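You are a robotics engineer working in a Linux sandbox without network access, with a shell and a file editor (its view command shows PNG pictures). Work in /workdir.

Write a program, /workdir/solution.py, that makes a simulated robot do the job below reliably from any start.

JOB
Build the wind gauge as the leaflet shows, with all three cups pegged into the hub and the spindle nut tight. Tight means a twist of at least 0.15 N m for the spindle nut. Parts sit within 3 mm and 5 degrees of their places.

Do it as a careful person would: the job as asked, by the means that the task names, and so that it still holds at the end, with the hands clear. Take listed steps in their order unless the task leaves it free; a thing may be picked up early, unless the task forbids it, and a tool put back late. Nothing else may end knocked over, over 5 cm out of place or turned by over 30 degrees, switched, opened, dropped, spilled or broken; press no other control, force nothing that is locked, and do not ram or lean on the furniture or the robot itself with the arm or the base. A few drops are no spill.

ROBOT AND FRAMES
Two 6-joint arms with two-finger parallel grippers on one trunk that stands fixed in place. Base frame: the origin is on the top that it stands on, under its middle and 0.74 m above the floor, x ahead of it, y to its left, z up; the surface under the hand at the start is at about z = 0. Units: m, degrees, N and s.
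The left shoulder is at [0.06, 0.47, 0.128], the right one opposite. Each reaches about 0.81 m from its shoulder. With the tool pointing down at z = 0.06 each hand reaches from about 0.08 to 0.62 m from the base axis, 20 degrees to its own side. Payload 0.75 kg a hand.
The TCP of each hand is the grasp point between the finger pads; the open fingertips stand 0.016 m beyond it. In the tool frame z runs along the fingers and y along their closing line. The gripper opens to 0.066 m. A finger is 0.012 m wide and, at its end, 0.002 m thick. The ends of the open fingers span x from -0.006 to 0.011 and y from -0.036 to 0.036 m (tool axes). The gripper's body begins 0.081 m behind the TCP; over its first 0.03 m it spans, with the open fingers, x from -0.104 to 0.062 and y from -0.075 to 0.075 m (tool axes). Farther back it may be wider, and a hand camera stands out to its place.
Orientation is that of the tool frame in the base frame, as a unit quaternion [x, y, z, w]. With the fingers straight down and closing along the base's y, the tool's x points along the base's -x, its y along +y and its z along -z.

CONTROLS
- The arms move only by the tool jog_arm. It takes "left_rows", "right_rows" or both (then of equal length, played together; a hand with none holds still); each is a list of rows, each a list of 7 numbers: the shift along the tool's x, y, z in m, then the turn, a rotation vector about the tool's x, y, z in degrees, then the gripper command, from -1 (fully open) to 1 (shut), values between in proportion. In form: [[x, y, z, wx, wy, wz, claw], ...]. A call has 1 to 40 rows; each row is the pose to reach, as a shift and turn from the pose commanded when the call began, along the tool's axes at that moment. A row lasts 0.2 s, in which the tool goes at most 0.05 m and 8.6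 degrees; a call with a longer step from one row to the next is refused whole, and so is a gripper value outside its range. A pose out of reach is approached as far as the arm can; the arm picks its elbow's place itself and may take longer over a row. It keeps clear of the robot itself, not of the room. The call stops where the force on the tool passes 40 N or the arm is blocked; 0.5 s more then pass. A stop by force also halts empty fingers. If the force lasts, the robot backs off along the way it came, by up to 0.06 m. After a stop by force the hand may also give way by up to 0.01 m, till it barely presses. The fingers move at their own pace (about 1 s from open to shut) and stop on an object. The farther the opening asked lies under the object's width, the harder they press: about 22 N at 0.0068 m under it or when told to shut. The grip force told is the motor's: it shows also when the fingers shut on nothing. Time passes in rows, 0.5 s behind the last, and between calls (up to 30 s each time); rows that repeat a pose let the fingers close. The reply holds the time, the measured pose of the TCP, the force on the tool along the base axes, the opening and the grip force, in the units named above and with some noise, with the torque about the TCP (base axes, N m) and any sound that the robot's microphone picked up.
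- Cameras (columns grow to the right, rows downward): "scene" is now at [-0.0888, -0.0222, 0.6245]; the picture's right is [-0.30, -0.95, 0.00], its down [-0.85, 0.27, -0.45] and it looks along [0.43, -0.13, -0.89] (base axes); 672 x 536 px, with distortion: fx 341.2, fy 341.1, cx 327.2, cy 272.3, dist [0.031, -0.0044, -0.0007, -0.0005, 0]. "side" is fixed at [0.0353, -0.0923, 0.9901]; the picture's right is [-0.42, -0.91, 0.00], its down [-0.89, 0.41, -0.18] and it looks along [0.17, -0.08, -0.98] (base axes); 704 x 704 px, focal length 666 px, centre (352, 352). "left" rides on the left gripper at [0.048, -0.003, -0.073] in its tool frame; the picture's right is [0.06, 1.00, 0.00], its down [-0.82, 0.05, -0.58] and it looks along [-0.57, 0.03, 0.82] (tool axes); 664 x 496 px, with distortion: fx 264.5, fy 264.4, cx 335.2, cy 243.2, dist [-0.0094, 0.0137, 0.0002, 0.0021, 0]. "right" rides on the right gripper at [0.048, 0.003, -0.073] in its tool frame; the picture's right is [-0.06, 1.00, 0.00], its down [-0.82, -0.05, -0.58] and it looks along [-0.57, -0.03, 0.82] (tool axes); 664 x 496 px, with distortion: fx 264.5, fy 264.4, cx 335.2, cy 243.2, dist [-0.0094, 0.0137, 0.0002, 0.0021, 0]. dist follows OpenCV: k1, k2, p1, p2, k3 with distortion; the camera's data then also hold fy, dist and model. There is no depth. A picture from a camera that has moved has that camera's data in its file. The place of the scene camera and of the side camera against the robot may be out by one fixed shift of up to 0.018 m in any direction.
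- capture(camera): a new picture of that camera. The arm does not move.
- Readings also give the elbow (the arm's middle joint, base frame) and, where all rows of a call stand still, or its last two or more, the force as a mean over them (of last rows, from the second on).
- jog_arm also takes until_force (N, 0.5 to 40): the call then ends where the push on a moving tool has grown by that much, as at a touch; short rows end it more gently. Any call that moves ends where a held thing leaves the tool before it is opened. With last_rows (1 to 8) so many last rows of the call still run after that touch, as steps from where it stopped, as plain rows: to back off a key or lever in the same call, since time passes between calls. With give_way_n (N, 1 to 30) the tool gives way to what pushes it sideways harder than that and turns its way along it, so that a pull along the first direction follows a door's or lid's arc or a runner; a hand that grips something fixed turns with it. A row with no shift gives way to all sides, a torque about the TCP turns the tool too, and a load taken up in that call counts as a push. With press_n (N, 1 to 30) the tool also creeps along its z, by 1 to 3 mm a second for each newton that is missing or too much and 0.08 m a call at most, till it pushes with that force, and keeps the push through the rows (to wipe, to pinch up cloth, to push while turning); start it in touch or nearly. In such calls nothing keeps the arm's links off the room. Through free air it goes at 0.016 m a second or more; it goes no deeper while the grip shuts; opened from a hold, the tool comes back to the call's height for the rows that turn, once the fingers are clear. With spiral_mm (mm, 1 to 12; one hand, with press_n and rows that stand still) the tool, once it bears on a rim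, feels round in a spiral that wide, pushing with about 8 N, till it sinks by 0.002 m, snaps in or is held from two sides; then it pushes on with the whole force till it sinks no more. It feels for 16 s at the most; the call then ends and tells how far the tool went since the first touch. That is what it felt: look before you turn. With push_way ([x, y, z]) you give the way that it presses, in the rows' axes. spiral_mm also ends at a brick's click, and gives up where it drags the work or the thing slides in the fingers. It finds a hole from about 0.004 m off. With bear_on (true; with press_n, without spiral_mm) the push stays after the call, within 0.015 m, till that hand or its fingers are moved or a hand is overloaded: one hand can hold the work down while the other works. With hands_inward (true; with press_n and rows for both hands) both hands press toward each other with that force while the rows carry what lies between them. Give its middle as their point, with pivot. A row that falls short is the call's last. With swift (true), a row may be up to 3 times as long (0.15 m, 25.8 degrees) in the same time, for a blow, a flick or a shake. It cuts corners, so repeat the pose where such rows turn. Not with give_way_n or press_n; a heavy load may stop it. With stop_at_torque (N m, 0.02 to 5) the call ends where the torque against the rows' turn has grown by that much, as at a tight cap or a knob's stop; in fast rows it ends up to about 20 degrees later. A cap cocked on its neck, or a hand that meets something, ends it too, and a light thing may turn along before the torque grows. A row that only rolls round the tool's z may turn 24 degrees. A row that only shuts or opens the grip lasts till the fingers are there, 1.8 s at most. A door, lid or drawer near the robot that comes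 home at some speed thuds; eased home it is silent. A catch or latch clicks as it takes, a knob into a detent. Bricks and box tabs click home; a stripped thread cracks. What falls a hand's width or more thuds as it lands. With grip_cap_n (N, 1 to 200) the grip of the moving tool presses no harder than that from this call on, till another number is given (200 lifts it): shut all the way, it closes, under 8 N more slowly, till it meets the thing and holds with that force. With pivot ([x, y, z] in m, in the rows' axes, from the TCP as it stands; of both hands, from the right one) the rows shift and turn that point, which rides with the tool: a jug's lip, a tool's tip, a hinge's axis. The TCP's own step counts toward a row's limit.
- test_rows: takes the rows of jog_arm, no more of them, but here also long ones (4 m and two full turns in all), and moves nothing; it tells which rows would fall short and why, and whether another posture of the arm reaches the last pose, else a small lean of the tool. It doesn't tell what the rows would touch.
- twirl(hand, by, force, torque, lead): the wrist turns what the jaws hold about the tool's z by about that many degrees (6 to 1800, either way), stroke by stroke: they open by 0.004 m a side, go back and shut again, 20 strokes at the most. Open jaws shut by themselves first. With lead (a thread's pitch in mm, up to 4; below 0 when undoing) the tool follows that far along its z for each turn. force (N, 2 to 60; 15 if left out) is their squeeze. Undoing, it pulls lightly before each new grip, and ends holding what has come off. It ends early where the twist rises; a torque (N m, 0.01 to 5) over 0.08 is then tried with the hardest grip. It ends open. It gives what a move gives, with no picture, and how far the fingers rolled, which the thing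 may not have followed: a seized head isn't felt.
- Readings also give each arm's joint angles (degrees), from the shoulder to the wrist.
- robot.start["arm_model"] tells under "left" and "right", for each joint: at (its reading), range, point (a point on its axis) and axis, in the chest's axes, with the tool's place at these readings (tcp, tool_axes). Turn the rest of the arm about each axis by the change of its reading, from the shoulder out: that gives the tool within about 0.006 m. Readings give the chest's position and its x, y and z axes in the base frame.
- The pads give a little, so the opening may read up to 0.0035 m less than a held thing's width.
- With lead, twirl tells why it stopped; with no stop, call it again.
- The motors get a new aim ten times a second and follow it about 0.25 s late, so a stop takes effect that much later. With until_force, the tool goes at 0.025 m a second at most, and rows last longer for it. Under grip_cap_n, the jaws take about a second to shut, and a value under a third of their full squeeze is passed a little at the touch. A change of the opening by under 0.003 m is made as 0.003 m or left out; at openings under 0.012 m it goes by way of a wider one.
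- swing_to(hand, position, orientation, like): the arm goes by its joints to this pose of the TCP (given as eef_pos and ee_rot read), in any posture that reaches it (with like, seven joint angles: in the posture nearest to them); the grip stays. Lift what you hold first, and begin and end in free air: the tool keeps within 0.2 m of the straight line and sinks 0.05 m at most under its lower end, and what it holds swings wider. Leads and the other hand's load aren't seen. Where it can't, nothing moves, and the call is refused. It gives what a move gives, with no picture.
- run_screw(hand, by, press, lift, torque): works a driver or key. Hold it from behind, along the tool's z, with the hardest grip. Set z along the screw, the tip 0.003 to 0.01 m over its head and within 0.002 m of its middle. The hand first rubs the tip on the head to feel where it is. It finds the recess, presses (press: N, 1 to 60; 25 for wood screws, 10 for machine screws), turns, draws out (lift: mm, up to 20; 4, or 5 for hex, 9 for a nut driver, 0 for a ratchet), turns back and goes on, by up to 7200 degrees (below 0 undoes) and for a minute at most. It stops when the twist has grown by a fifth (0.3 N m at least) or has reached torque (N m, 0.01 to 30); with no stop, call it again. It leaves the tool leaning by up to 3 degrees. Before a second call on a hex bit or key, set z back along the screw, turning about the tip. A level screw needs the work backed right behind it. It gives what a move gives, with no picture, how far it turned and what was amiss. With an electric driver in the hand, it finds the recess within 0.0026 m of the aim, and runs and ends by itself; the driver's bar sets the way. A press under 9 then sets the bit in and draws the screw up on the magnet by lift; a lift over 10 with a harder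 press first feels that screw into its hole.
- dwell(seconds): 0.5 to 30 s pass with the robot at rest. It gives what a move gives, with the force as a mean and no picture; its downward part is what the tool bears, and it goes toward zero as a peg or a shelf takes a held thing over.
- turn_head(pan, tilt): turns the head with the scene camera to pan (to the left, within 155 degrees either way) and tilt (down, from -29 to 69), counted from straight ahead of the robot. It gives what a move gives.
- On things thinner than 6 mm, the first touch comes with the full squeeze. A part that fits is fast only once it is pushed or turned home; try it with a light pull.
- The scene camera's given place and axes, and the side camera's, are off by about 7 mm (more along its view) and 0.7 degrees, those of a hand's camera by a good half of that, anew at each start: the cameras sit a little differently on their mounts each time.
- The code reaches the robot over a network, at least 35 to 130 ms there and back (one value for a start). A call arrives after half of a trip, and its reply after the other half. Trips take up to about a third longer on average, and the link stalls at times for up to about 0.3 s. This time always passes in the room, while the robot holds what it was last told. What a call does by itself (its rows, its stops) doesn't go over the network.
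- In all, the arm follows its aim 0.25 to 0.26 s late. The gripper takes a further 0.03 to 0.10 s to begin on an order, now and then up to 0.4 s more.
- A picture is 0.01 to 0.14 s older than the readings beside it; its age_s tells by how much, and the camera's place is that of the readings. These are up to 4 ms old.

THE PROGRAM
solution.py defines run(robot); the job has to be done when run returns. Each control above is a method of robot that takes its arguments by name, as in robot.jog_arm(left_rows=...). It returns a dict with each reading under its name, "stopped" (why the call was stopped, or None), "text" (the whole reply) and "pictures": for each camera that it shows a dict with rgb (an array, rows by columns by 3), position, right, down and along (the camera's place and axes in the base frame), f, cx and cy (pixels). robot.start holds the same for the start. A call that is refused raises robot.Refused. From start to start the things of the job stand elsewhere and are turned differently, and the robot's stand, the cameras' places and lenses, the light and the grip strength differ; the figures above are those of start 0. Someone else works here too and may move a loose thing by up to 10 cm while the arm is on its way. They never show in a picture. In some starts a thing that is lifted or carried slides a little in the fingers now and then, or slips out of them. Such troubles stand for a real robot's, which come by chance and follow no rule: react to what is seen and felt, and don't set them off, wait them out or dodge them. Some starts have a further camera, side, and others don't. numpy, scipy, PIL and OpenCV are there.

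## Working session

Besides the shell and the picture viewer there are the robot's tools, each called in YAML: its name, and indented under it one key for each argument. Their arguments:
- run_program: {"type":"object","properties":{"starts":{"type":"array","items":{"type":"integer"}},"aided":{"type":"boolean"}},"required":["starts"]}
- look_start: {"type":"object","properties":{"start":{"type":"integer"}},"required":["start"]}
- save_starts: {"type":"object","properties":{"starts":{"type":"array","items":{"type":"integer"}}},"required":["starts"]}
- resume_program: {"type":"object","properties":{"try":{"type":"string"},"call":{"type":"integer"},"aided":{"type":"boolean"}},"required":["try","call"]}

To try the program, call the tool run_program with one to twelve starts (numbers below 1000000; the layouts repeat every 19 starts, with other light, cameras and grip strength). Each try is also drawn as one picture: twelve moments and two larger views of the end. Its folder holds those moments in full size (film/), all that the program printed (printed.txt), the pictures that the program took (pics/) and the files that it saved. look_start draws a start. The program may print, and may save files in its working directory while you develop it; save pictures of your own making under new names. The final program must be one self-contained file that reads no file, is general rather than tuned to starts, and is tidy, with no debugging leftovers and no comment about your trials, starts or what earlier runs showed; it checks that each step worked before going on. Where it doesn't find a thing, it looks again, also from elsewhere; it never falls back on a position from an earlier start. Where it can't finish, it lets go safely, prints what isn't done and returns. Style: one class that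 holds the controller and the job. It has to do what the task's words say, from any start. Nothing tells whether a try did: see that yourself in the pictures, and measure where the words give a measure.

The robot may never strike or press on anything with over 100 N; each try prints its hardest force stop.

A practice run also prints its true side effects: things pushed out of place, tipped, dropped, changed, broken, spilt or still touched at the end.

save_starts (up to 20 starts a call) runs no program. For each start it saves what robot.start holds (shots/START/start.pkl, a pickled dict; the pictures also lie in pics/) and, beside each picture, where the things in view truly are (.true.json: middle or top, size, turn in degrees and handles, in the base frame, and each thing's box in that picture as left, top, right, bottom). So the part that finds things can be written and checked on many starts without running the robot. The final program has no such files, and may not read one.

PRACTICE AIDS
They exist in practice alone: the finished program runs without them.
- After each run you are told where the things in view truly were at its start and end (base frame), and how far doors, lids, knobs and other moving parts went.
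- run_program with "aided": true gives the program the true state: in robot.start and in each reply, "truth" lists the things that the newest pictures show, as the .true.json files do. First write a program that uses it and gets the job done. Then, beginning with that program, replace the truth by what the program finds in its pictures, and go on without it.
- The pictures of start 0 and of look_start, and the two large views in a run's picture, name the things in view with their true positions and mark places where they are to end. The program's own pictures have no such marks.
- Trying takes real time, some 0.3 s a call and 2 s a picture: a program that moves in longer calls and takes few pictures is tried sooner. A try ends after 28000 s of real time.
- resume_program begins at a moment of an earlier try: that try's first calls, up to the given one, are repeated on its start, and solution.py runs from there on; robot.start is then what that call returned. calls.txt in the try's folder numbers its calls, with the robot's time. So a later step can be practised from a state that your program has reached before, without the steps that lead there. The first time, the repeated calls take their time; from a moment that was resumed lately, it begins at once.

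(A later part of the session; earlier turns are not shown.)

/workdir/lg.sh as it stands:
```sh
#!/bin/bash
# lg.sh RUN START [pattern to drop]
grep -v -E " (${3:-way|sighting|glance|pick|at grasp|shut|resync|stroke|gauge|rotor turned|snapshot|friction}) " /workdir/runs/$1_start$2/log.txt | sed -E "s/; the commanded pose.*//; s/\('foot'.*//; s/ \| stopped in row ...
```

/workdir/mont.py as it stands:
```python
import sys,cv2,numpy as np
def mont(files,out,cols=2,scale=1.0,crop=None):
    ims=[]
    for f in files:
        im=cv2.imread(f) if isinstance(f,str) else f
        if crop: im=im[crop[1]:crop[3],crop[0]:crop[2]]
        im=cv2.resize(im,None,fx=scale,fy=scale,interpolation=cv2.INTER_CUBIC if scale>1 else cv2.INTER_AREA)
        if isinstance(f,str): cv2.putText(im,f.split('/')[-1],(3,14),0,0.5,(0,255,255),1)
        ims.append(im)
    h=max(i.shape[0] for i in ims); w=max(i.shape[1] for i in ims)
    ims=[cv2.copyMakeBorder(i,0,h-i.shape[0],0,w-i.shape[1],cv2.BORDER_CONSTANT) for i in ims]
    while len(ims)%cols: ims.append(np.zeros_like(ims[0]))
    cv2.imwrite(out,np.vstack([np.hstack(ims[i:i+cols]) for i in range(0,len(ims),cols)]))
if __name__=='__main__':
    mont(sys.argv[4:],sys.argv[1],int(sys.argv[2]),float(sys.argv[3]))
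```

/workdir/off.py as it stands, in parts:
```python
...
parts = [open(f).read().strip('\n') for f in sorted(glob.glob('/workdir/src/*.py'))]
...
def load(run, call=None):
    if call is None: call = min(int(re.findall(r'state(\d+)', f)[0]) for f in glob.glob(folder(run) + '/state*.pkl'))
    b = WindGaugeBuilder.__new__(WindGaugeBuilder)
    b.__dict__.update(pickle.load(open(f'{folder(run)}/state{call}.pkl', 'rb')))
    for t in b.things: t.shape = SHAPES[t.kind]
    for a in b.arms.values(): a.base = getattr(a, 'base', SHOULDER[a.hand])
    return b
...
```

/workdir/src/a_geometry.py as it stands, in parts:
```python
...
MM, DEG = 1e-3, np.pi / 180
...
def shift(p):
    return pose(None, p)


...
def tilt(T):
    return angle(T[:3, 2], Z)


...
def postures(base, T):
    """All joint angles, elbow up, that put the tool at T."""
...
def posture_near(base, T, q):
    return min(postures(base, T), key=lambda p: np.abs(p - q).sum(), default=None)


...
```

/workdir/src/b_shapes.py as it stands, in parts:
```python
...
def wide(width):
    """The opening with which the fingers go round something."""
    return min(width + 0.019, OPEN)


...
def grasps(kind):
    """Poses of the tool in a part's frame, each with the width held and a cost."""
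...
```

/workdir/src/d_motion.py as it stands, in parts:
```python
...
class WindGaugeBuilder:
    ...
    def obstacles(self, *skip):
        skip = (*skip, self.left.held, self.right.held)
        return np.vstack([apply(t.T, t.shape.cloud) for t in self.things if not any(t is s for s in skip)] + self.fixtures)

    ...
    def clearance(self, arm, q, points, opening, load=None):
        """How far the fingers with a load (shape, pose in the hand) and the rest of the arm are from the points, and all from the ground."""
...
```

run_program:
  starts: [71365,114990,106632,450535,211500,917372,834894,384639,314203,755477,265195,756539]
  aided: false

```text
start 71365: the program ran to its end; ended at 2157 s after 1138 calls; force stops 0; side effects: none; picture: runs/038_start71365/film.png
truly, at the start (base frame, m): ball bearing middle [0.351, -0.15, 0.007], turned 91.0 degrees; rotor hub middle [0.314, -0.285, 0.024], turned -88.0 degrees; wind cup middle [0.124, -0.034, 0.009], turned -36.0 degrees; wind cup middle [0.339, 0.184, 0.033], turned -90.0 degrees; wind cup middle [0.458, 0.234, 0.024], turned 33.0 degrees; rain cap middle [0.206, -0.296, 0.014], turned 141.0 degrees; spindle nut middle [0.199, -0.16, 0.007], turned -16.0 degrees; wind gauge cup board middle [0.337, 0.19, 0.015], turned -90.0 degrees; wind gauge hub board middle [0.319, -0.295, 0.012], turned -88.0 degrees; wind gauge foot middle [0.337, -0.05, 0.076], turned -90.0 degrees; wind gauge leaflet middle [0.602, -0.05, 0.133], turned -90.0 degrees
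truly, at the end (base frame, m): ball bearing middle [0.338, -0.051, 0.087], turned 74.0 degrees; rotor hub middle [0.337, -0.05, 0.11], turned -164.0 degrees; wind cup middle [0.273, -0.058, 0.118], turned -164.0 degrees; wind cup middle [0.362, 0.009, 0.119], turned 76.0 degrees; wind cup middle [0.376, -0.101, 0.119], turned -44.0 degrees; rain cap middle [0.337, -0.05, 0.131], turned 126.0 degrees; spindle nut middle [0.337, -0.05, 0.145], turned -89.0 degrees; wind gauge hub board middle [0.319, -0.295, 0.012], turned -88.0 degrees; wind gauge cup board middle [0.336, 0.189, 0.015], turned -90.0 degrees
Setback: no hand can get at the cup
Setback: no hand can get at the cup
Setback: no hand can get at the cup
Setback: no hand can get at the cup
Setback: no hand can get at the cup
Setback: the cup had to be put down for a better hold
Setback: the cup does not sit right
Setback: the cup is not to be seen
Setback: the cup is not to be seen
Setback: the cup is not to be seen
Setback: no hand can get at the cup
Setback: the cup had to be put down for a better hold
The wind gauge is built and its nut is tight.

start 114990: the program ran to its end; ended at 1002 s after 570 calls; force stops 0; side effects: none; picture: runs/038_start114990/film.png
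truly, at the start (base frame, m): ball bearing middle [0.226, -0.191, 0.007], turned 125.0 degrees; rotor hub middle [0.325, -0.373, 0.024], turned -94.0 degrees; wind cup middle [0.214, -0.031, 0.009], turned 17.0 degrees; wind cup middle [0.34, 0.066, 0.033], turned -92.0 degrees; wind cup middle [0.292, 0.24, 0.009], turned -179.0 degrees; rain cap middle [0.451, -0.428, 0.014], turned 167.0 degrees; spindle nut middle [0.307, -0.568, 0.007], turned -64.0 degrees; wind gauge cup board middle [0.338, 0.072, 0.015], turned -92.0 degrees; wind gauge foot middle [0.337, -0.15, 0.076], turned -90.0 degrees; wind gauge hub board middle [0.329, -0.383, 0.012], turned -94.0 degrees; wind gauge leaflet middle [0.602, -0.15, 0.133], turned -90.0 degrees
truly, at the end (base frame, m): ball bearing middle [0.337, -0.151, 0.087], turned -120.0 degrees; rotor hub middle [0.337, -0.15, 0.11], turned 71.0 degrees; wind cup middle [0.371, -0.204, 0.119], turned -49.0 degrees; wind cup middle [0.272, -0.152, 0.119], turned -169.0 degrees; wind cup middle [0.367, -0.093, 0.119], turned 71.0 degrees; rain cap middle [0.336, -0.151, 0.131], turned 56.0 degrees; spindle nut middle [0.337, -0.15, 0.145], turned -13.0 degrees; wind gauge hub board middle [0.329, -0.383, 0.012], turned -94.0 degrees; wind gauge foot middle [0.337, -0.15, 0.076], turned -90.0 degrees; wind gauge cup board middle [0.339, 0.072, 0.015], turned -92.0 degrees
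The wind gauge is built and its nut is tight.

start 106632: the program ran to its end; ended at 1174 s after 639 calls; force stops 0; side effects: none; picture: runs/038_start106632/film.png
truly, at the start (base frame, m): ball bearing middle [0.398, -0.479, 0.007], turned -78.0 degrees; rotor hub middle [0.332, -0.33, 0.024], turned -90.0 degrees; wind cup middle [0.15, -0.022, 0.009], turned -40.0 degrees; wind cup middle [0.339, 0.134, 0.033], turned -90.0 degrees; wind cup middle [0.275, 0.254, 0.009], turned 177.0 degrees; rain cap middle [0.419, -0.291, 0.014], turned 30.0 degrees; spindle nut middle [0.171, -0.196, 0.007], turned -179.0 degrees; wind gauge hub board middle [0.337, -0.34, 0.012], turned -90.0 degrees; wind gauge foot middle [0.337, -0.1, 0.076], turned -90.0 degrees; wind gauge leaflet middle [0.606, -0.117, 0.133], turned -88.0 degrees; wind gauge cup board middle [0.337, 0.14, 0.015], turned -90.0 degrees
truly, at the end (base frame, m): ball bearing middle [0.337, -0.1, 0.087], turned -5.0 degrees; rotor hub middle [0.337, -0.1, 0.11], turned 92.0 degrees; wind cup middle [0.278, -0.125, 0.119], turned -148.0 degrees; wind cup middle [0.345, -0.036, 0.119], turned 92.0 degrees; wind cup middle [0.389, -0.139, 0.119], turned -28.0 degrees; rain cap middle [0.337, -0.1, 0.131], turned 150.0 degrees; spindle nut middle [0.337, -0.1, 0.145], turned -112.0 degrees; wind gauge hub board middle [0.337, -0.34, 0.012], turned -90.0 degrees; wind gauge cup board middle [0.337, 0.14, 0.015], turned -90.0 degrees; wind gauge foot middle [0.337, -0.1, 0.076], turned -90.0 degrees
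Setback: the hub is no longer where it was
Setback: the cup had to be put down for a better hold
The wind gauge is built and its nut is tight.

start 450535: the program ran to its end; ended at 1008 s after 576 calls; force stops 0; side effects: none; picture: runs/038_start450535/film.png
truly, at the start (base frame, m): ball bearing middle [0.388, -0.368, 0.015], turned -90.0 degrees; rotor hub middle [0.326, -0.368, 0.024], turned -91.0 degrees; wind cup middle [0.248, -0.105, 0.009], turned 82.0 degrees; wind cup middle [0.339, 0.084, 0.033], turned -90.0 degrees; wind cup middle [0.148, 0.121, 0.009], turned -79.0 degrees; rain cap middle [0.269, -0.53, 0.006], turned 161.0 degrees; spindle nut middle [0.192, -0.318, 0.015], turned -153.0 degrees; wind gauge hub board middle [0.33, -0.379, 0.012], turned -91.0 degrees; wind gauge foot middle [0.337, -0.15, 0.076], turned -90.0 degrees; wind gauge leaflet middle [0.604, -0.154, 0.133], turned -91.0 degrees
truly, at the end (base frame, m): ball bearing middle [0.337, -0.15, 0.087], turned -35.0 degrees; rotor hub middle [0.337, -0.15, 0.11], turned 137.0 degrees; wind cup middle [0.401, -0.14, 0.119], turned 17.0 degrees; wind cup middle [0.314, -0.21, 0.119], turned -103.0 degrees; wind cup middle [0.297, -0.099, 0.118], turned 137.0 degrees; rain cap middle [0.336, -0.15, 0.131], turned -63.0 degrees; spindle nut middle [0.337, -0.15, 0.145], turned -41.0 degrees; wind gauge hub board middle [0.33, -0.379, 0.012], turned -91.0 degrees; wind gauge foot middle [0.337, -0.15, 0.076], turned -90.0 degrees; wind gauge cup board middle [0.335, 0.089, 0.015], turned -90.0 degrees
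Setback: the cup does not sit right
The wind gauge is built and its nut is tight.

start 211500: the program ran to its end; ended at 1027 s after 565 calls; force stops 0; side effects: none; picture: runs/038_start211500/film.png
truly, at the start (base frame, m): ball bearing middle [0.349, -0.375, 0.013], turned -37.0 degrees; rotor hub middle [0.275, -0.279, 0.024], turned -90.0 degrees; wind cup middle [0.235, 0.043, 0.009], turned -20.0 degrees; wind cup middle [0.289, 0.184, 0.033], turned -90.0 degrees; wind cup middle [0.152, 0.13, 0.015], turned 44.0 degrees; rain cap middle [0.158, -0.146, 0.006], turned 172.0 degrees; spindle nut middle [0.249, -0.444, 0.007], turned -80.0 degrees; wind gauge hub board middle [0.28, -0.289, 0.012], turned -90.0 degrees; wind gauge cup board middle [0.287, 0.19, 0.015], turned -90.0 degrees
truly, at the end (base frame, m): ball bearing middle [0.287, -0.05, 0.087], turned -43.0 degrees; rotor hub middle [0.287, -0.05, 0.11], turned 31.0 degrees; wind cup middle [0.347, -0.026, 0.118], turned 31.0 degrees; wind cup middle [0.279, -0.114, 0.119], turned -89.0 degrees; wind cup middle [0.236, -0.011, 0.119], turned 151.0 degrees; rain cap middle [0.287, -0.05, 0.131], turned 82.0 degrees; spindle nut middle [0.287, -0.05, 0.145], turned 51.0 degrees; wind gauge hub board middle [0.28, -0.289, 0.012], turned -90.0 degrees; wind gauge cup board middle [0.287, 0.189, 0.015], turned -90.0 degrees
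The wind gauge is built and its nut is tight.

start 917372: the program ran to its end; ended at 1317 s after 702 calls; force stops 0; side effects: none; picture: runs/038_start917372/film.png
truly, at the start (base frame, m): ball bearing middle [0.346, -0.152, 0.007], turned 53.0 degrees; rotor hub middle [0.315, -0.29, 0.024], turned -82.0 degrees; wind cup middle [0.157, 0.152, 0.012], turned -118.0 degrees; wind cup middle [0.328, 0.169, 0.033], turned -91.0 degrees; wind cup middle [0.372, 0.072, 0.009], turned -178.0 degrees; rain cap middle [0.257, -0.217, 0.012], turned 109.0 degrees; spindle nut middle [0.302, -0.39, 0.011], turned -136.0 degrees; wind gauge foot middle [0.337, -0.05, 0.076], turned -90.0 degrees; wind gauge hub board middle [0.322, -0.299, 0.012], turned -82.0 degrees; wind gauge cup board middle [0.326, 0.175, 0.015], turned -90.0 degrees; wind gauge leaflet middle [0.607, -0.043, 0.133], turned -88.0 degrees
truly, at the end (base frame, m): ball bearing middle [0.337, -0.051, 0.087], turned 118.0 degrees; rotor hub middle [0.337, -0.05, 0.11], turned -85.0 degrees; wind cup middle [0.395, -0.022, 0.118], turned 35.0 degrees; wind cup middle [0.284, -0.014, 0.119], turned 155.0 degrees; wind cup middle [0.332, -0.115, 0.118], turned -85.0 degrees; rain cap middle [0.337, -0.051, 0.131], turned 165.0 degrees; spindle nut middle [0.337, -0.05, 0.145], turned 6.0 degrees; wind gauge hub board middle [0.322, -0.299, 0.012], turned -82.0 degrees; wind gauge cup board middle [0.323, 0.175, 0.015], turned -90.0 degrees
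Setback: the cap does not sit right
Setback: the cap is not to be seen
The wind gauge is built and its nut is tight.

start 834894: the program ran to its end; ended at 1052 s after 593 calls; force stops 0; side effects: none; picture: runs/038_start834894/film.png
truly, at the start (base frame, m): ball bearing middle [0.452, -0.064, 0.007], turned 123.0 degrees; rotor hub middle [0.31, -0.317, 0.024], turned -89.0 degrees; wind cup middle [0.381, 0.053, 0.012], turned -102.0 degrees; wind cup middle [0.311, 0.121, 0.033], turned -86.0 degrees; wind cup middle [0.125, 0.058, 0.009], turned -64.0 degrees; rain cap middle [0.228, -0.321, 0.014], turned 139.0 degrees; spindle nut middle [0.183, -0.097, 0.007], turned 5.0 degrees; wind gauge cup board middle [0.309, 0.127, 0.015], turned -86.0 degrees; wind gauge foot middle [0.337, -0.1, 0.076], turned -90.0 degrees; wind gauge hub board middle [0.315, -0.327, 0.012], turned -89.0 degrees; wind gauge leaflet middle [0.598, -0.092, 0.133], turned -91.0 degrees
truly, at the end (base frame, m): ball bearing middle [0.337, -0.1, 0.087], turned 169.0 degrees; rotor hub middle [0.337, -0.1, 0.11], turned -87.0 degrees; wind cup middle [0.396, -0.073, 0.118], turned 33.0 degrees; wind cup middle [0.331, -0.164, 0.118], turned -87.0 degrees; wind cup middle [0.284, -0.062, 0.118], turned 153.0 degrees; rain cap middle [0.337, -0.1, 0.131], turned 36.0 degrees; spindle nut middle [0.337, -0.1, 0.145], turned -169.0 degrees; wind gauge hub board middle [0.315, -0.327, 0.012], turned -89.0 degrees; wind gauge cup board middle [0.308, 0.127, 0.015], turned -86.0 degrees; wind gauge foot middle [0.337, -0.1, 0.076], turned -90.0 degrees
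The wind gauge is built and its nut is tight.

start 384639: the program ran to its end; ended at 985 s after 542 calls; force stops 0; side effects: none; picture: runs/038_start384639/film.png
truly, at the start (base frame, m): ball bearing middle [0.239, -0.215, 0.015], turned -172.0 degrees; rotor hub middle [0.332, -0.28, 0.024], turned -90.0 degrees; wind cup middle [0.227, 0.039, 0.009], turned 13.0 degrees; wind cup middle [0.339, 0.184, 0.033], turned -90.0 degrees; wind cup middle [0.18, 0.169, 0.015], turned 11.0 degrees; rain cap middle [0.247, -0.429, 0.006], turned -19.0 degrees; spindle nut middle [0.183, -0.161, 0.007], turned 20.0 degrees; wind gauge cup board middle [0.337, 0.19, 0.015], turned -90.0 degrees; wind gauge hub board middle [0.337, -0.29, 0.012], turned -90.0 degrees; wind gauge foot middle [0.337, -0.05, 0.076], turned -90.0 degrees; wind gauge leaflet middle [0.612, -0.061, 0.133], turned -89.0 degrees
truly, at the end (base frame, m): ball bearing middle [0.338, -0.05, 0.087], turned -143.0 degrees; rotor hub middle [0.338, -0.05, 0.11], turned -93.0 degrees; wind cup middle [0.324, -0.114, 0.119], turned -93.0 degrees; wind cup middle [0.29, -0.007, 0.119], turned 147.0 degrees; wind cup middle [0.399, -0.031, 0.118], turned 27.0 degrees; rain cap middle [0.337, -0.05, 0.131], turned -158.0 degrees; spindle nut middle [0.337, -0.05, 0.145], turned -157.0 degrees; wind gauge hub board middle [0.337, -0.29, 0.012], turned -90.0 degrees; wind gauge cup board middle [0.337, 0.19, 0.015], turned -90.0 degrees
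The wind gauge is built and its nut is tight.

start 314203: the program ran to its end; ended at 1300 s after 713 calls; force stops 0; side effects: none; picture: runs/038_start314203/film.png
truly, at the start (base frame, m): ball bearing middle [0.23, -0.413, 0.007], turned 104.0 degrees; rotor hub middle [0.312, -0.266, 0.024], turned -89.0 degrees; wind cup middle [0.129, -0.029, 0.009], turned -35.0 degrees; wind cup middle [0.318, 0.162, 0.033], turned -91.0 degrees; wind cup middle [0.231, 0.132, 0.017], turned -99.0 degrees; rain cap middle [0.309, -0.184, 0.012], turned 102.0 degrees; spindle nut middle [0.162, -0.112, 0.007], turned -138.0 degrees; wind gauge foot middle [0.337, -0.05, 0.076], turned -90.0 degrees; wind gauge cup board middle [0.316, 0.168, 0.015], turned -91.0 degrees; wind gauge hub board middle [0.317, -0.276, 0.012], turned -89.0 degrees; wind gauge leaflet middle [0.603, -0.064, 0.133], turned -91.0 degrees
truly, at the end (base frame, m): ball bearing middle [0.337, -0.05, 0.087], turned 30.0 degrees; rotor hub middle [0.337, -0.05, 0.11], turned 88.0 degrees; wind cup middle [0.276, -0.072, 0.118], turned -152.0 degrees; wind cup middle [0.348, 0.013, 0.119], turned 88.0 degrees; wind cup middle [0.386, -0.092, 0.119], turned -32.0 degrees; rain cap middle [0.337, -0.05, 0.131], turned -31.0 degrees; spindle nut middle [0.337, -0.05, 0.145], turned -86.0 degrees; wind gauge hub board middle [0.317, -0.276, 0.012], turned -89.0 degrees; wind gauge cup board middle [0.316, 0.167, 0.015], turned -91.0 degrees
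Setback: the bearing slipped out of the fingers
The wind gauge is built and its nut is tight.

start 755477: the program ran to its end; ended at 1156 s after 666 calls; force stops 0; side effects: none; picture: runs/038_start755477/film.png
truly, at the start (base frame, m): ball bearing middle [0.417, -0.351, 0.015], turned -115.0 degrees; rotor hub middle [0.326, -0.292, 0.024], turned -84.0 degrees; wind cup middle [0.18, 0.206, 0.012], turned 161.0 degrees; wind cup middle [0.328, 0.168, 0.033], turned -89.0 degrees; wind cup middle [0.424, 0.162, 0.017], turned -163.0 degrees; rain cap middle [0.427, -0.232, 0.014], turned 146.0 degrees; spindle nut middle [0.481, -0.356, 0.015], turned 122.0 degrees; wind gauge foot middle [0.337, -0.05, 0.076], turned -90.0 degrees; wind gauge cup board middle [0.325, 0.174, 0.015], turned -89.0 degrees; wind gauge hub board middle [0.332, -0.301, 0.012], turned -84.0 degrees; wind gauge leaflet middle [0.611, -0.056, 0.133], turned -92.0 degrees
truly, at the end (base frame, m): ball bearing middle [0.336, -0.046, 0.087], turned -83.0 degrees; rotor hub middle [0.336, -0.046, 0.11], turned 27.0 degrees; wind cup middle [0.397, -0.025, 0.119], turned 27.0 degrees; wind cup middle [0.287, -0.004, 0.119], turned 147.0 degrees; wind cup middle [0.323, -0.109, 0.118], turned -93.0 degrees; rain cap middle [0.336, -0.046, 0.131], turned 67.0 degrees; spindle nut middle [0.336, -0.046, 0.145], turned 77.0 degrees; wind gauge hub board middle [0.332, -0.301, 0.012], turned -84.0 degrees; wind gauge cup board middle [0.324, 0.172, 0.015], turned -89.0 degrees
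Setback: the hub is no longer where it was
The wind gauge is built and its nut is tight.

start 265195: the program ran to its end; ended at 1215 s after 646 calls; force stops 0; side effects: none; picture: runs/038_start265195/film.png
truly, at the start (base frame, m): ball bearing middle [0.328, -0.434, 0.007], turned 178.0 degrees; rotor hub middle [0.332, -0.28, 0.024], turned -90.0 degrees; wind cup middle [0.136, 0.142, 0.009], turned -62.0 degrees; wind cup middle [0.316, 0.174, 0.033], turned -88.0 degrees; wind cup middle [0.433, 0.272, 0.012], turned 41.0 degrees; rain cap middle [0.196, -0.057, 0.006], turned 168.0 degrees; spindle nut middle [0.446, -0.122, 0.007], turned -103.0 degrees; wind gauge cup board middle [0.314, 0.18, 0.015], turned -88.0 degrees; wind gauge foot middle [0.337, -0.05, 0.076], turned -90.0 degrees; wind gauge hub board middle [0.337, -0.29, 0.012], turned -90.0 degrees; wind gauge leaflet middle [0.611, -0.029, 0.133], turned -89.0 degrees
truly, at the end (base frame, m): ball bearing middle [0.337, -0.05, 0.087], turned -119.0 degrees; rotor hub middle [0.337, -0.05, 0.11], turned 80.0 degrees; wind cup middle [0.38, -0.098, 0.119], turned -40.0 degrees; wind cup middle [0.357, 0.011, 0.119], turned 80.0 degrees; wind cup middle [0.274, -0.063, 0.118], turned -160.0 degrees; rain cap middle [0.337, -0.05, 0.131], turned 0.0 degrees; spindle nut middle [0.337, -0.05, 0.145], turned 5.0 degrees; wind gauge hub board middle [0.337, -0.29, 0.012], turned -90.0 degrees; wind gauge cup board middle [0.312, 0.18, 0.015], turned -87.0 degrees
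Setback: the bearing slipped out of the fingers
The wind gauge is built and its nut is tight.

start 756539: the program ran to its end; ended at 1012 s after 535 calls; force stops 0; side effects: none; picture: runs/038_start756539/film.png
truly, at the start (base frame, m): ball bearing middle [0.182, -0.366, 0.013], turned -122.0 degrees; rotor hub middle [0.332, -0.28, 0.024], turned -90.0 degrees; wind cup middle [0.195, 0.028, 0.009], turned -114.0 degrees; wind cup middle [0.311, 0.167, 0.033], turned -93.0 degrees; wind cup middle [0.388, 0.18, 0.019], turned 119.0 degrees; rain cap middle [0.111, -0.271, 0.006], turned 179.0 degrees; spindle nut middle [0.139, -0.111, 0.007], turned -158.0 degrees; wind gauge foot middle [0.337, -0.05, 0.076], turned -90.0 degrees; wind gauge hub board middle [0.337, -0.29, 0.012], turned -90.0 degrees; wind gauge cup board middle [0.309, 0.173, 0.015], turned -92.0 degrees; wind gauge leaflet middle [0.606, -0.074, 0.133], turned -91.0 degrees
truly, at the end (base frame, m): ball bearing middle [0.337, -0.05, 0.087], turned 7.0 degrees; rotor hub middle [0.337, -0.05, 0.11], turned 29.0 degrees; wind cup middle [0.397, -0.027, 0.119], turned 29.0 degrees; wind cup middle [0.287, -0.009, 0.119], turned 149.0 degrees; wind cup middle [0.326, -0.114, 0.119], turned -91.0 degrees; rain cap middle [0.337, -0.051, 0.131], turned 164.0 degrees; spindle nut middle [0.337, -0.05, 0.145], turned -6.0 degrees; wind gauge hub board middle [0.337, -0.29, 0.012], turned -90.0 degrees; wind gauge cup board middle [0.309, 0.173, 0.015], turned -92.0 degrees
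The wind gauge is built and its nut is tight.
```

```bash
cd /workdir; W=165 ./lg.sh 038 71365 "way|sighting|at grasp|resync|stroke|gauge|rotor turned|snapshot|friction|cup seen|cal|leaflet|again|pick|opened|left|eased|shut" | awk '$1<960' | grep -v "confirm.*share 0.[01]" | sed -n '4,200p' | grep -v "glance"
```

```text
64 inspect cup at [334.7 179.8  28.7] tilt 1 share 0.72 [0.72 0.68 0.37 0.26 0.37 0.23 0.25 0.36 0.19 0.23] 0.65 0.71
71 inspect cup at [453.4 230.   20.7] tilt 89 share 0.87 [0.88 0.87 0.44 0.48 0.41 0.61 0.49 0.50 0.34 0.29] 0.61 0.74
78 inspect hub at [ 305.7 -288.2   22.6] tilt 0 share 0.89 [0.88 0.75 0.36 0.32 0.21 0.26 0.19 0.29 0.22 0.24 0.24 0.23 0.16 0.14] 0.64 0.71
84 inspect cap at [ 198.  -297.4   15. ] tilt 0 share 0.88 [0.82 0.88 0.88 0.88 0.16 0.19] 0.50 0.58
90 inspect nut at [ 192.  -162.8    5.7] tilt 0 share 0.93 [0.94 0.57 0.85 0.55 0.57 0.53 0.72 0.54 0.36 0.25] 0.59 0.70
96 inspect bearing at [ 343.1 -153.8    5.9] tilt 0 share 0.82 [0.83 0.23 0.30 0.35 0.46 0.30 0.27] 0.55 0.77
96 plan bearing right 2.32 4.74 [ 36.7  10.5 106.6  22.1  56.8 -78. ] [-0.1  0.3 -0.9]
108 load bearing at [ 342.7 -153.7   34.9] tilt 1 share 0.82 [-0.1  0.1 -0.4 -0.3  0.2  0.1]
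112 load bearing at [328.9 -14.2 177.9] tilt 0 share 0.86 [ 0.1 -0.  -0.2  0.   0.1  0. ]
118 over [328.9 -54.1 177.9]
126 blocked 54.77 51.00
127 TEXT jog_arm the right tool went since the first touch: [0.001, 0.0002, -0.0004]
127 felt [ 2.7  1.2 -1.3  0.3 -0.1 -1.9]
128 lowered bearing -1.09
137 confirm bearing at [330.  -53.8  85.9] tilt 1 share 0.91 [0.52 0.52] [ 0.1 -0.2 -1.  -0.7  0.1  0. ]
137 plan hub right 0.00 0.00 [ 36.3  -5.7 118.3   0.   67.4  95.3] [ 0.  0. -1.]
148 load hub at [ 306.5 -287.9   55.7] tilt 1 share 0.87 [-0.5 -0.3 -0.2 -0.  -0.5 -0.1]
151 load hub at [295.2 -73.8 187.7] tilt 1 share 0.76 [ 0.1  0.1 -0.2 -0.4  0.   0.1]
157 over [328.4 -56.  193. ]
174 lowered hub -0.10
183 confirm hub at [330.7 -54.3 108. ] tilt 0 share 0.90 [0.65 0.65] [ 0.2  0.2 -1.6 -0.1  0.2 -0. ]
183 room cup 0.45 0.66
183 room cup [] []
183 room cap 0.00 0.00
183 room nut 0.00 3.87
183 plan cup right 4.21 5.49 [ 73.1  15.8  99.2  21.7  60.4 100.1] [-0.6 -0.8 -0. ]
195 load cup at [117.8 -36.7  39.2] tilt 90 share 0.89 [ 0.5 -0.3 -0.5 -0.6  0.3 -0.5]
198 load cup at [260.8 -76.3 172.7] tilt 0 share 0.87 [-0.2  0.2  0.7  0.7 -0.5  0.1]
203 over [280.  -58.7 138.6]
210 lowered cup -0.05
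220 confirm cup at [267.  -41.4 115.8] tilt 4 share 0.89 [0.68 0.68] [ 1.5  0.1 -0.2 -0.6 -4.  -0.1]
241 SETBACK no hand can get at the cup
259 inspect cup at [453.3 229.4  21. ] tilt 90 share 0.85 [0.85 0.85 0.85 0.44 0.49 0.51 0.49 0.42 0.85 0.44] 0.59 0.71
277 SETBACK no hand can get at the cup
293 inspect cup at [453.7 229.7  20.8] tilt 90 share 0.83 [0.83 0.82 0.63 0.83 0.43 0.82 0.37 0.23 0.40 0.40] 0.59 0.79
313 SETBACK no hand can get at the cup
329 inspect cup at [453.5 229.4  20.7] tilt 90 share 0.86 [0.86 0.86 0.45 0.86 0.53 0.31 0.79 0.44 0.86 0.41] 0.59 0.73
352 SETBACK no hand can get at the cup
368 inspect cup at [453.3 229.8  20.8] tilt 89 share 0.88 [0.88 0.88 0.44 0.53 0.41 0.33 0.38 0.46 0.37 0.61] 0.59 0.72
393 SETBACK no hand can get at the cup
411 inspect cup at [453.2 229.1  21.1] tilt 89 share 0.82 [0.82 0.82 0.53 0.82 0.69 0.53 0.69 0.51 0.82 0.47] 0.63 0.74
423 load cup at [454.1 228.4  50.4] tilt 90 share 0.84 [-0.2 -0.2 -0.2  0.2  0.  -0.3]
427 load cup at [434.  361.9  72.4] tilt 91 share 0.85 [-0.3  0.2  0.7 -0.1 -0.9  0.3]
438 inspect cup at [436.1 362.5   7. ] tilt 90 share 0.82 [0.82 0.56 0.52 0.82 0.42 0.41 0.38 0.44 0.23 0.33] 0.65 0.76
438 SETBACK the cup had to be put down for a better hold
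483 load cup at [436.4 361.8  37.8] tilt 89 share 0.81 [-0.1  0.5 -0.3  0.1 -0.1  0.3]
488 load cup at [329.8  -2.5 175.4] tilt 1 share 0.85 [ 0.2 -0.4 -0.   0.6 -0.  -0.6]
498 over [337.   -8.7 142.4]
505 lowered cup 0.49
515 confirm cup at [361.6   2.9 117.3] tilt 4 share 0.79 [0.64 0.61] [-0.8 -1.2  1.  -3.1  2.1 -0.7]
553 load cup at [333.7 178.1  59.3] tilt 1 share 0.84 [-0.6  0.1 -0.7  0.7 -0.1  0.2]
556 load cup at [306.1   5.  184.7] tilt 1 share 0.75 [-0.1  0.3  0.6 -0.1 -0.9  0.2]
562 over [289.4 -26.  149.7]
566 blocked 12.30 8.30
567 felt [-3.6  0.2 -5.5 -0.4 -0.4  0.3]
568 lowered cup -5.53
577 SETBACK the cup does not sit right
595 inspect cup at [322.5 -48.   45. ] tilt 2 share 0.50 [0.13 0.50 0.28 0.24 0.28 0.39 0.38 0.37 0.07 0.11] 0.23 0.30
606 inspect cup at [328.9 -35.6  46.1] tilt 5 share 0.41 [0.38 0.41 0.19 0.27 0.17 0.26 0.17 0.24 0.10 0.15] 0.23 0.34
646 SETBACK the cup is not to be seen
665 inspect cup at [328.3 -35.7  44.4] tilt 5 share 0.42 [0.32 0.31 0.42 0.22 0.29 0.26 0.22 0.14 0.10 0.11] 0.24 0.30
676 inspect cup at [302.5 -57.6  45.1] tilt 4 share 0.28 [0.24 0.23 0.23 0.15 0.28 0.17 0.19 0.20 0.09 0.14] 0.24 0.34
716 SETBACK the cup is not to be seen
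732 inspect cup at [329.9 -35.3  45.3] tilt 2 share 0.43 [0.31 0.43 0.26 0.23 0.23 0.16 0.20 0.26 0.09 0.05] 0.24 0.34
744 inspect cup at [279.5 -42.7  36.5] tilt 89 share 0.27 [0.11 0.25 0.18 0.14 0.27 0.25 0.23 0.18 0.12 0.04] 0.22 0.45
787 SETBACK the cup is not to be seen
804 inspect cup at [326.9 -42.1  46.2] tilt 4 share 0.70 [0.28 0.70 0.15 0.17 0.18 0.18 0.21 0.20 0.05 0.05] 0.20 0.44
816 FORCE jog_arm right [4.20 4.20 17.40]
828 SETBACK no hand can get at the cup
844 inspect cup at [285.5 109.7  10.7] tilt 89 share 0.80 [0.80 0.80 0.45 0.80 0.80 0.34 0.34 0.36 0.54 0.31] 0.58 0.77
858 load cup at [284.6 110.7  40.8] tilt 89 share 0.86 [-0.1  0.3  0.1  0.2 -0.2  0.1]
861 load cup at [286.9 357.2  72.6] tilt 89 share 0.87 [ 0.   0.   0.3  0.1 -0.  -0.1]
872 inspect cup at [288.4 359.4   6.7] tilt 89 share 0.93 [0.93 0.94 0.53 0.54 0.55 0.55 0.31 0.40 0.45 0.49] 0.70 0.76
872 SETBACK the cup had to be put down for a better hold
916 load cup at [285.9 359.7  39.2] tilt 90 share 0.90 [ 0.1  0.3  0.2  0.2  0.1 -0.3]
921 load cup at [339.4  32.9 175.2] tilt 0 share 0.88 [-0.   0.3  0.1 -0.2 -0.  -0.1]
928 over [331.5  -7.7 140.2]
935 lowered cup 1.00
946 confirm cup at [356.1   5.9 118.5] tilt 4 share 0.88 [0.65 0.65] [-0.  -1.2  1.8 -4.  -0.8 -0.4]
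946 plan cap right 0.00 0.58 [ 52.5 -20.  136.3  -0.   63.7 -96.4] [ 0.  0. -1.]
```

View /workdir/runs/038_start71365/film.png

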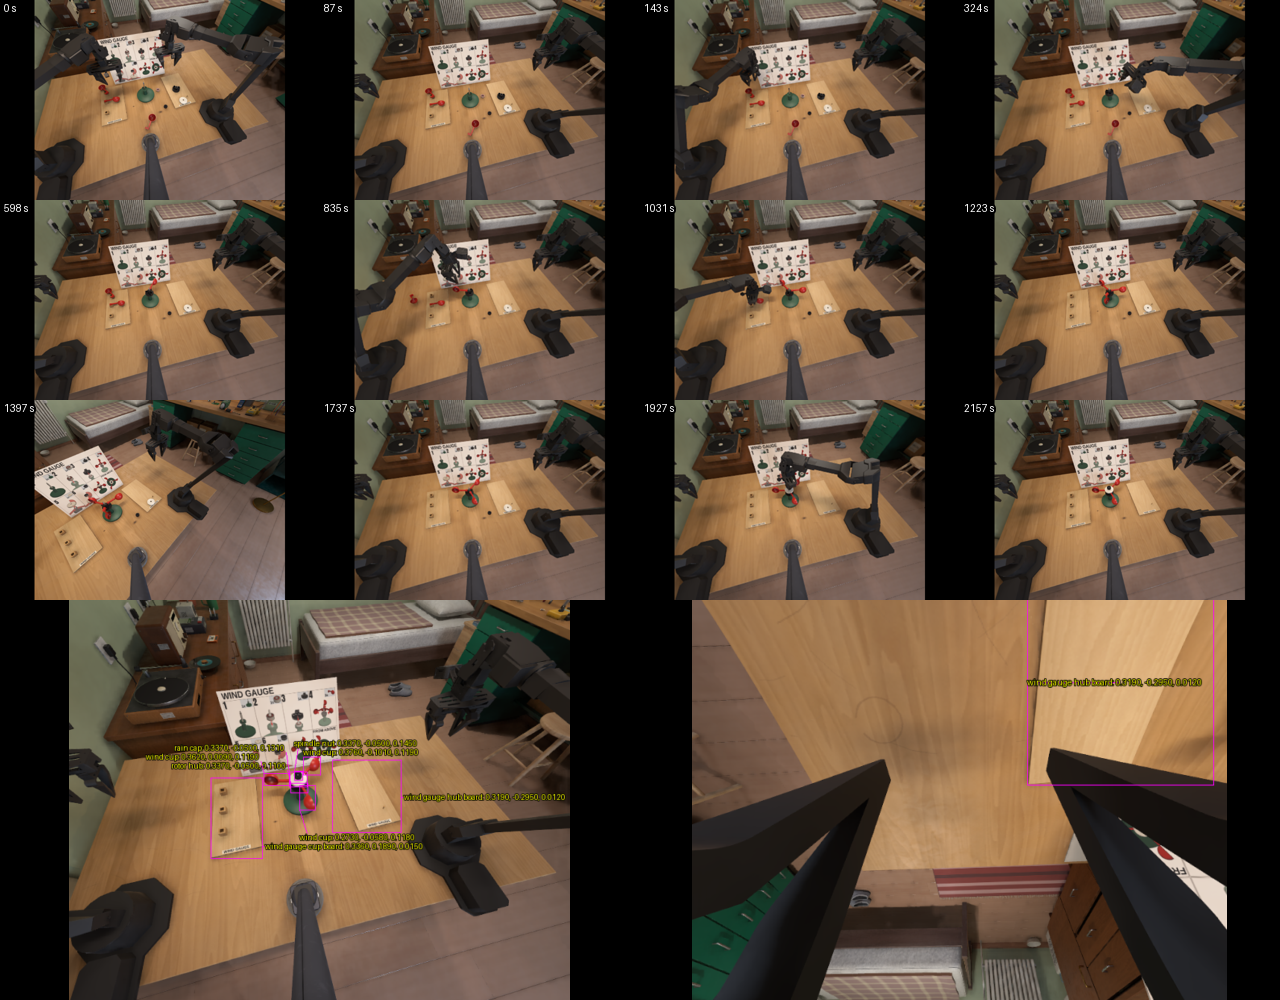

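```bash
cd /workdir && awk '$1>=553 && $1<=580 || $1>=800 && $1<=830' runs/038_start71365/log.txt | grep -v " way " | cut -c1-170; cd runs/038_start71365; ls o025* o055* o057* o080* o081* | tr '\n' ' '; python3 ../../mont.py ../../v/m1.png 3 0.4 o0259_inspect0.jpg o0259_inspect1.jpg o0556_gauge0.jpg o0577_gauge0.jpg o0804_inspect0.jpg o0804_inspect1.jpg
```

```text
553 load cup at [333.7 178.1  59.3] tilt 1 share 0.84 [-0.6  0.1 -0.7  0.7 -0.1  0.2]
556 load cup at [306.1   5.  184.7] tilt 1 share 0.75 [-0.1  0.3  0.6 -0.1 -0.9  0.2]
556 rotor turned 0 1.05
556 gauge  share 0.92 [-0.3 -0.3  0.2] [-0.1  0.3  1.9]
562 over [289.4 -26.  149.7]
566 blocked 12.30 8.30
567 TEXT jog_arm the left tool went since the first touch: [-0.0036, 0.0009, -0.0177] | stopped in row 2 (left hand): it sank and bears again, or is held from two sides; 
567 felt [-3.6  0.2 -5.5 -0.4 -0.4  0.3]
568 eased [-3.5  0.3 -5.5 -0.4 -0.4  0.3] [0.00 0.50 -1.20]
568 lowered cup -5.53
569 opened [ 0.1  0.  -0.1]
570 left [-2.5  1.5 -1.9  0.2  0.2  0. ]
577 rotor turned 3 1.24
577 gauge  share 0.86 [ 0.6 -0.3 -0.4] [-0.3 -0.  -0.7]
577 gauge  share 0.86 [ 0.2  0.2 -0.6] [ 0.  -0.1 -1.4]
577 cup seen 0.63 0.49
577 cup seen 0.63 0.43
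577 confirm cup at [279.   -8.1 118.2] tilt 4 share 0.09 [0.08 0.07] [-3.   1.4  1.6 -1.9 -3.  -1.5]
577 SETBACK the cup does not sit right
800 glance cup [327.5 -25.   12. ] 0.36
804 inspect cup at [326.9 -42.1  46.2] tilt 4 share 0.70 [0.28 0.70 0.15 0.17 0.18 0.18 0.21 0.20 0.05 0.05] 0.20 0.44
812 gauge  share 0.82 [-0.6  0.2 -0.1] [-0.2  0.1 -0.8]
816 FORCE jog_arm right [4.20 4.20 17.40]
818 shut 19.10
828 rotor turned -3 1.20
828 gauge  share 0.84 [-0.6 -0.2 -0.5] [-0.2  0.2  0.1]
828 gauge  share 0.92 [-0.5 -0.6 -1.1] [-0.1 -0.2  0.6]
828 cup seen 0.74 0.47
828 cup seen 0.81 0.52
828 SETBACK no hand can get at the cup
o0259_inspect0.jpg o0259_inspect1.jpg o0553_load0.jpg o0556_gauge0.jpg o0556_load0.jpg o0577_confirm0.jpg o0577_confirm1.jpg o0577_gauge0.jpg o0804_inspect0.jpg o0804_inspect1.jpg o0812_gauge0.jpg 
```

View /workdir/v/m1.png

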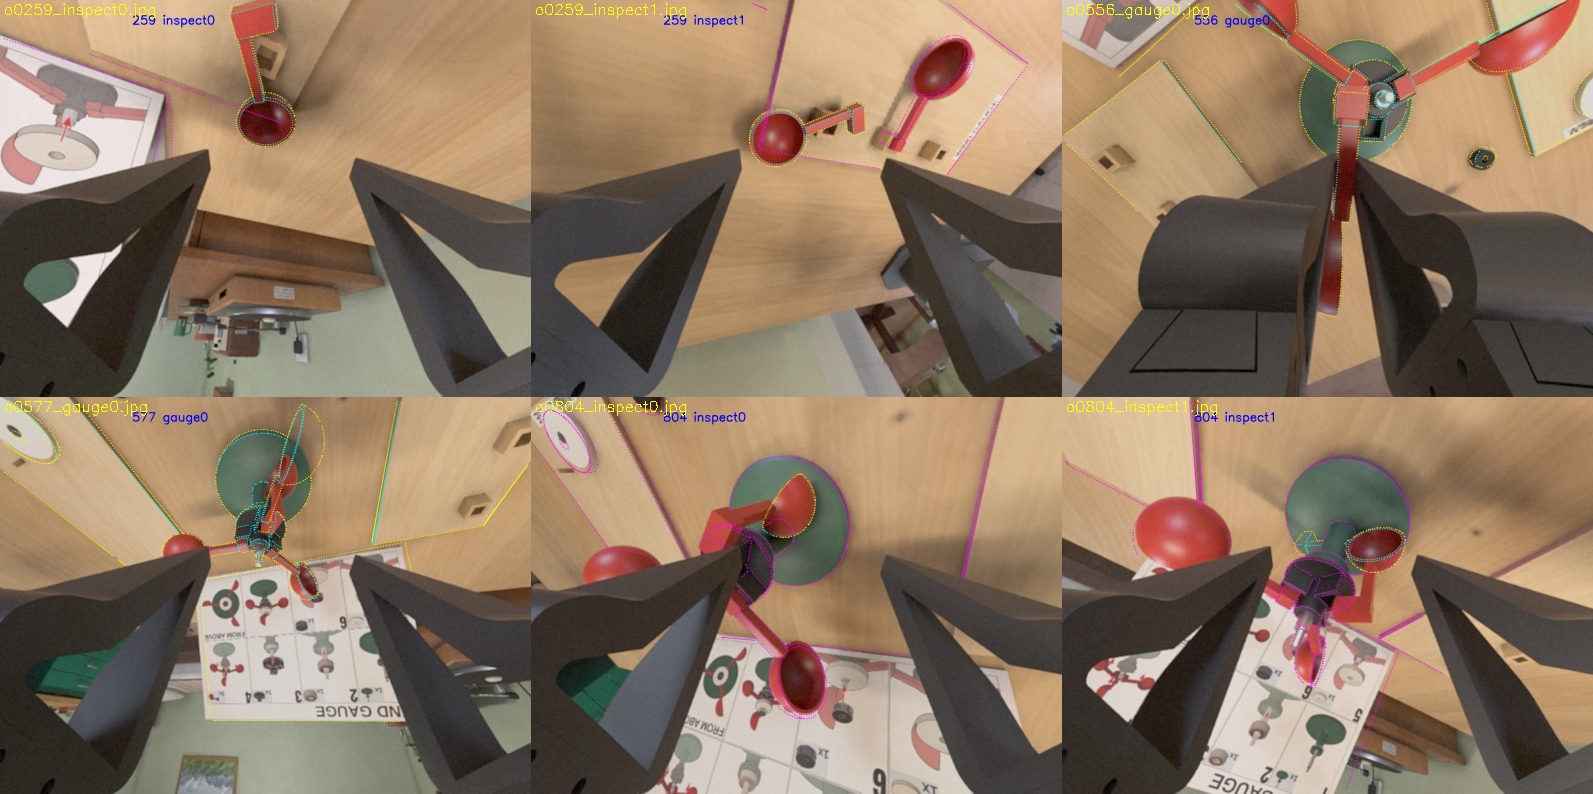

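```bash
cd /workdir && cat off.py; ls runs/038_start71365/state*; cat > t60.py <<'EOF'
from off import *
b = load('038_start71365', 220)
thing = [t for t in b.parts('cup', False) if tilt(t.T) > 45][0]
print(thing.T.round(3))
points = b.obstacles(thing)
rows = []
for g in grasps('cup'):
    T = thing.T @ g.T
    if T[2, 2] > -0.55: continue
    for arm in b.arms.values():
        path = [T @ shift(-0.07 * Z), T @ shift(-0.03 * Z), T, shift(0.03 * Z) @ T]
        for q in postures(arm.base, path[0]):
            qs = [posture_near(arm.base, P, q) for P in path]
            if any(x is None for x in qs): continue
            rows.append((arm.hand, round(g.cost, 1), T[:3, 2].round(2), (np.min([b.clearance(arm, x, points, wide(g.width)) for x in qs], 0) / MM).round(1), (b.clearance(arm, qs[2], points, 0.016) / MM).round(1)))
for r in rows[:14]: print(*r)
EOF
python3 t60.py
```

```text
"""Offline access to the whole program: off.load(run, call) gives a builder from a snapshot; off.view(run, n) a saved view."""
import glob, pickle, re, numpy as np, cv2
parts = [open(f).read().strip('\n') for f in sorted(glob.glob('/workdir/src/*.py'))]
text = parts[0]
for p in parts[1:]:
    text += ('\n\n' if p.startswith('    ') else '\n\n\n') + p
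def log(*a):
    if VERBOSE: print("  ", *a)
def log_fit(tag, thing, views, share, *a, **k): log(tag, round(share, 2), *[np.round(x, 2).tolist() for x in a])
def log_truth(*a): pass
VERBOSE = True
exec(text, globals())
np.set_printoptions(precision=1, suppress=True, linewidth=200)
U = np.array([1e3] * 3 + [57.3] * 3)
NAMES = {'wind gauge foot': 'foot', 'rotor hub': 'hub', 'wind cup': 'cup', 'rain cap': 'cap', 'spindle nut': 'nut', 'ball bearing': 'bearing'}
def folder(run): return min(glob.glob(f'/workdir/runs/{run}*'), key=len)
def load(run, call=None):
    if call is None: call = min(int(re.findall(r'state(\d+)', f)[0]) for f in glob.glob(folder(run) + '/state*.pkl'))
    b = WindGaugeBuilder.__new__(WindGaugeBuilder)
    b.__dict__.update(pickle.load(open(f'{folder(run)}/state{call}.pkl', 'rb')))
    for t in b.things: t.shape = SHAPES[t.kind]
    for a in b.arms.values(): a.base = getattr(a, 'base', SHOULDER[a.hand])
    return b
def view(run, n):
    d = pickle.load(open(f'{folder(run)}/view{n}.pkl', 'rb'))
    v = Record(**d, maps={}); v.rgb = cv2.imdecode(d['rgb'], 1).astype(np.float32)
    v.blockers = [(FINGER, inv(v.mount) @ F) for F in fingers(v.opening)]
    v.tool = v.T @ inv(v.mount)
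    return v
def zoom(v, items, point, half=40, k=6, blockers=None):
    c = project(v, apply(inv(v.T), point)).astype(int) - half
    im = np.clip(255 * (np.maximum(v.rgb[..., ::-1], 0) / 255) ** 0.6, 0, 255).astype(np.uint8)
    im = cv2.warpAffine(im, np.float32([[k, 0, -(c[0] - 0.5) * k - 0.5], [0, k, -(c[1] - 0.5) * k - 0.5]]), (2 * half * k,) * 2, flags=cv2.INTER_CUBIC)
    for shape, T in items:
        l = outline(v, shape, inv(v.T) @ T, v.blockers if blockers is None else blockers)
        for p, o in zip(l.uv, l.outer):
            cv2.circle(im, tuple((((p - c + 0.5) * k - 0.5) * 16).astype(int)), 20, (0, 255, 255) if o else (255, 255, 0), -1, cv2.LINE_AA, 4)
    return im
runs/038_start71365/state1038.pkl
runs/038_start71365/state1137.pkl
runs/038_start71365/state137.pkl
runs/038_start71365/state183.pkl
runs/038_start71365/state220.pkl
runs/038_start71365/state515.pkl
runs/038_start71365/state946.pkl
runs/038_start71365/state96.pkl
runs/038_start71365/state996.pkl
[[ 0.8  0.   0.5  0.4]
 [ 0.5  0.  -0.8  0.2]
 [-0.   1.   0.   0. ]
 [ 0.   0.   0.   1. ]]
left 0.0 [-0.1 -0.1 -1. ] [-0.9 32.6 17.3] [-0.6 32.6 17.4]
left 0.1 [ 0.1  0.  -1. ] [-0.7 35.2 16.5] [-0.6 35.2 16.5]
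left 0.3 [-0.2 -0.1 -1. ] [-1.1 32.6 16.8] [-0.8 32.6 16.8]
left 0.3 [-0.2 -0.1 -1. ] [-1.1 32.6 16.8] [-0.8 32.6 16.8]
left 0.4 [ 0.2  0.1 -1. ] [-0.5 29.  15.7] [-0.8 29.  15.8]
left 0.4 [ 0.2  0.1 -1. ] [-0.5 29.  15.7] [-0.8 29.  15.8]
left 0.9 [-0.4 -0.2 -0.9] [-1.3 28.1 16.3] [-1.1 28.1 16.4]
left 0.9 [-0.4 -0.2 -0.9] [-1.3 28.1 16.3] [-1.1 28.1 16.4]
left 1.1 [ 0.4  0.2 -0.9] [-0.3 18.6 15.2] [-0.8 18.6 15.3]
left 1.1 [ 0.4  0.2 -0.9] [-0.3 18.6 15.2] [-0.8 18.6 15.3]
left 1.8 [-0.5 -0.3 -0.8] [-1.6 28.1 16.1] [-1.  28.1 16.1]
left 2.1 [ 0.5  0.3 -0.8] [-0.2  7.2 15. ] [-0.7  7.2 15. ]
left 2.1 [ 0.5  0.3 -0.8] [-0.2  7.2 15. ] [-0.7  7.2 15. ]
left 3.0 [-0.1 -0.1 -1. ] [-1.1 32.6 16.4] [-0.9 32.6 16.5]
```

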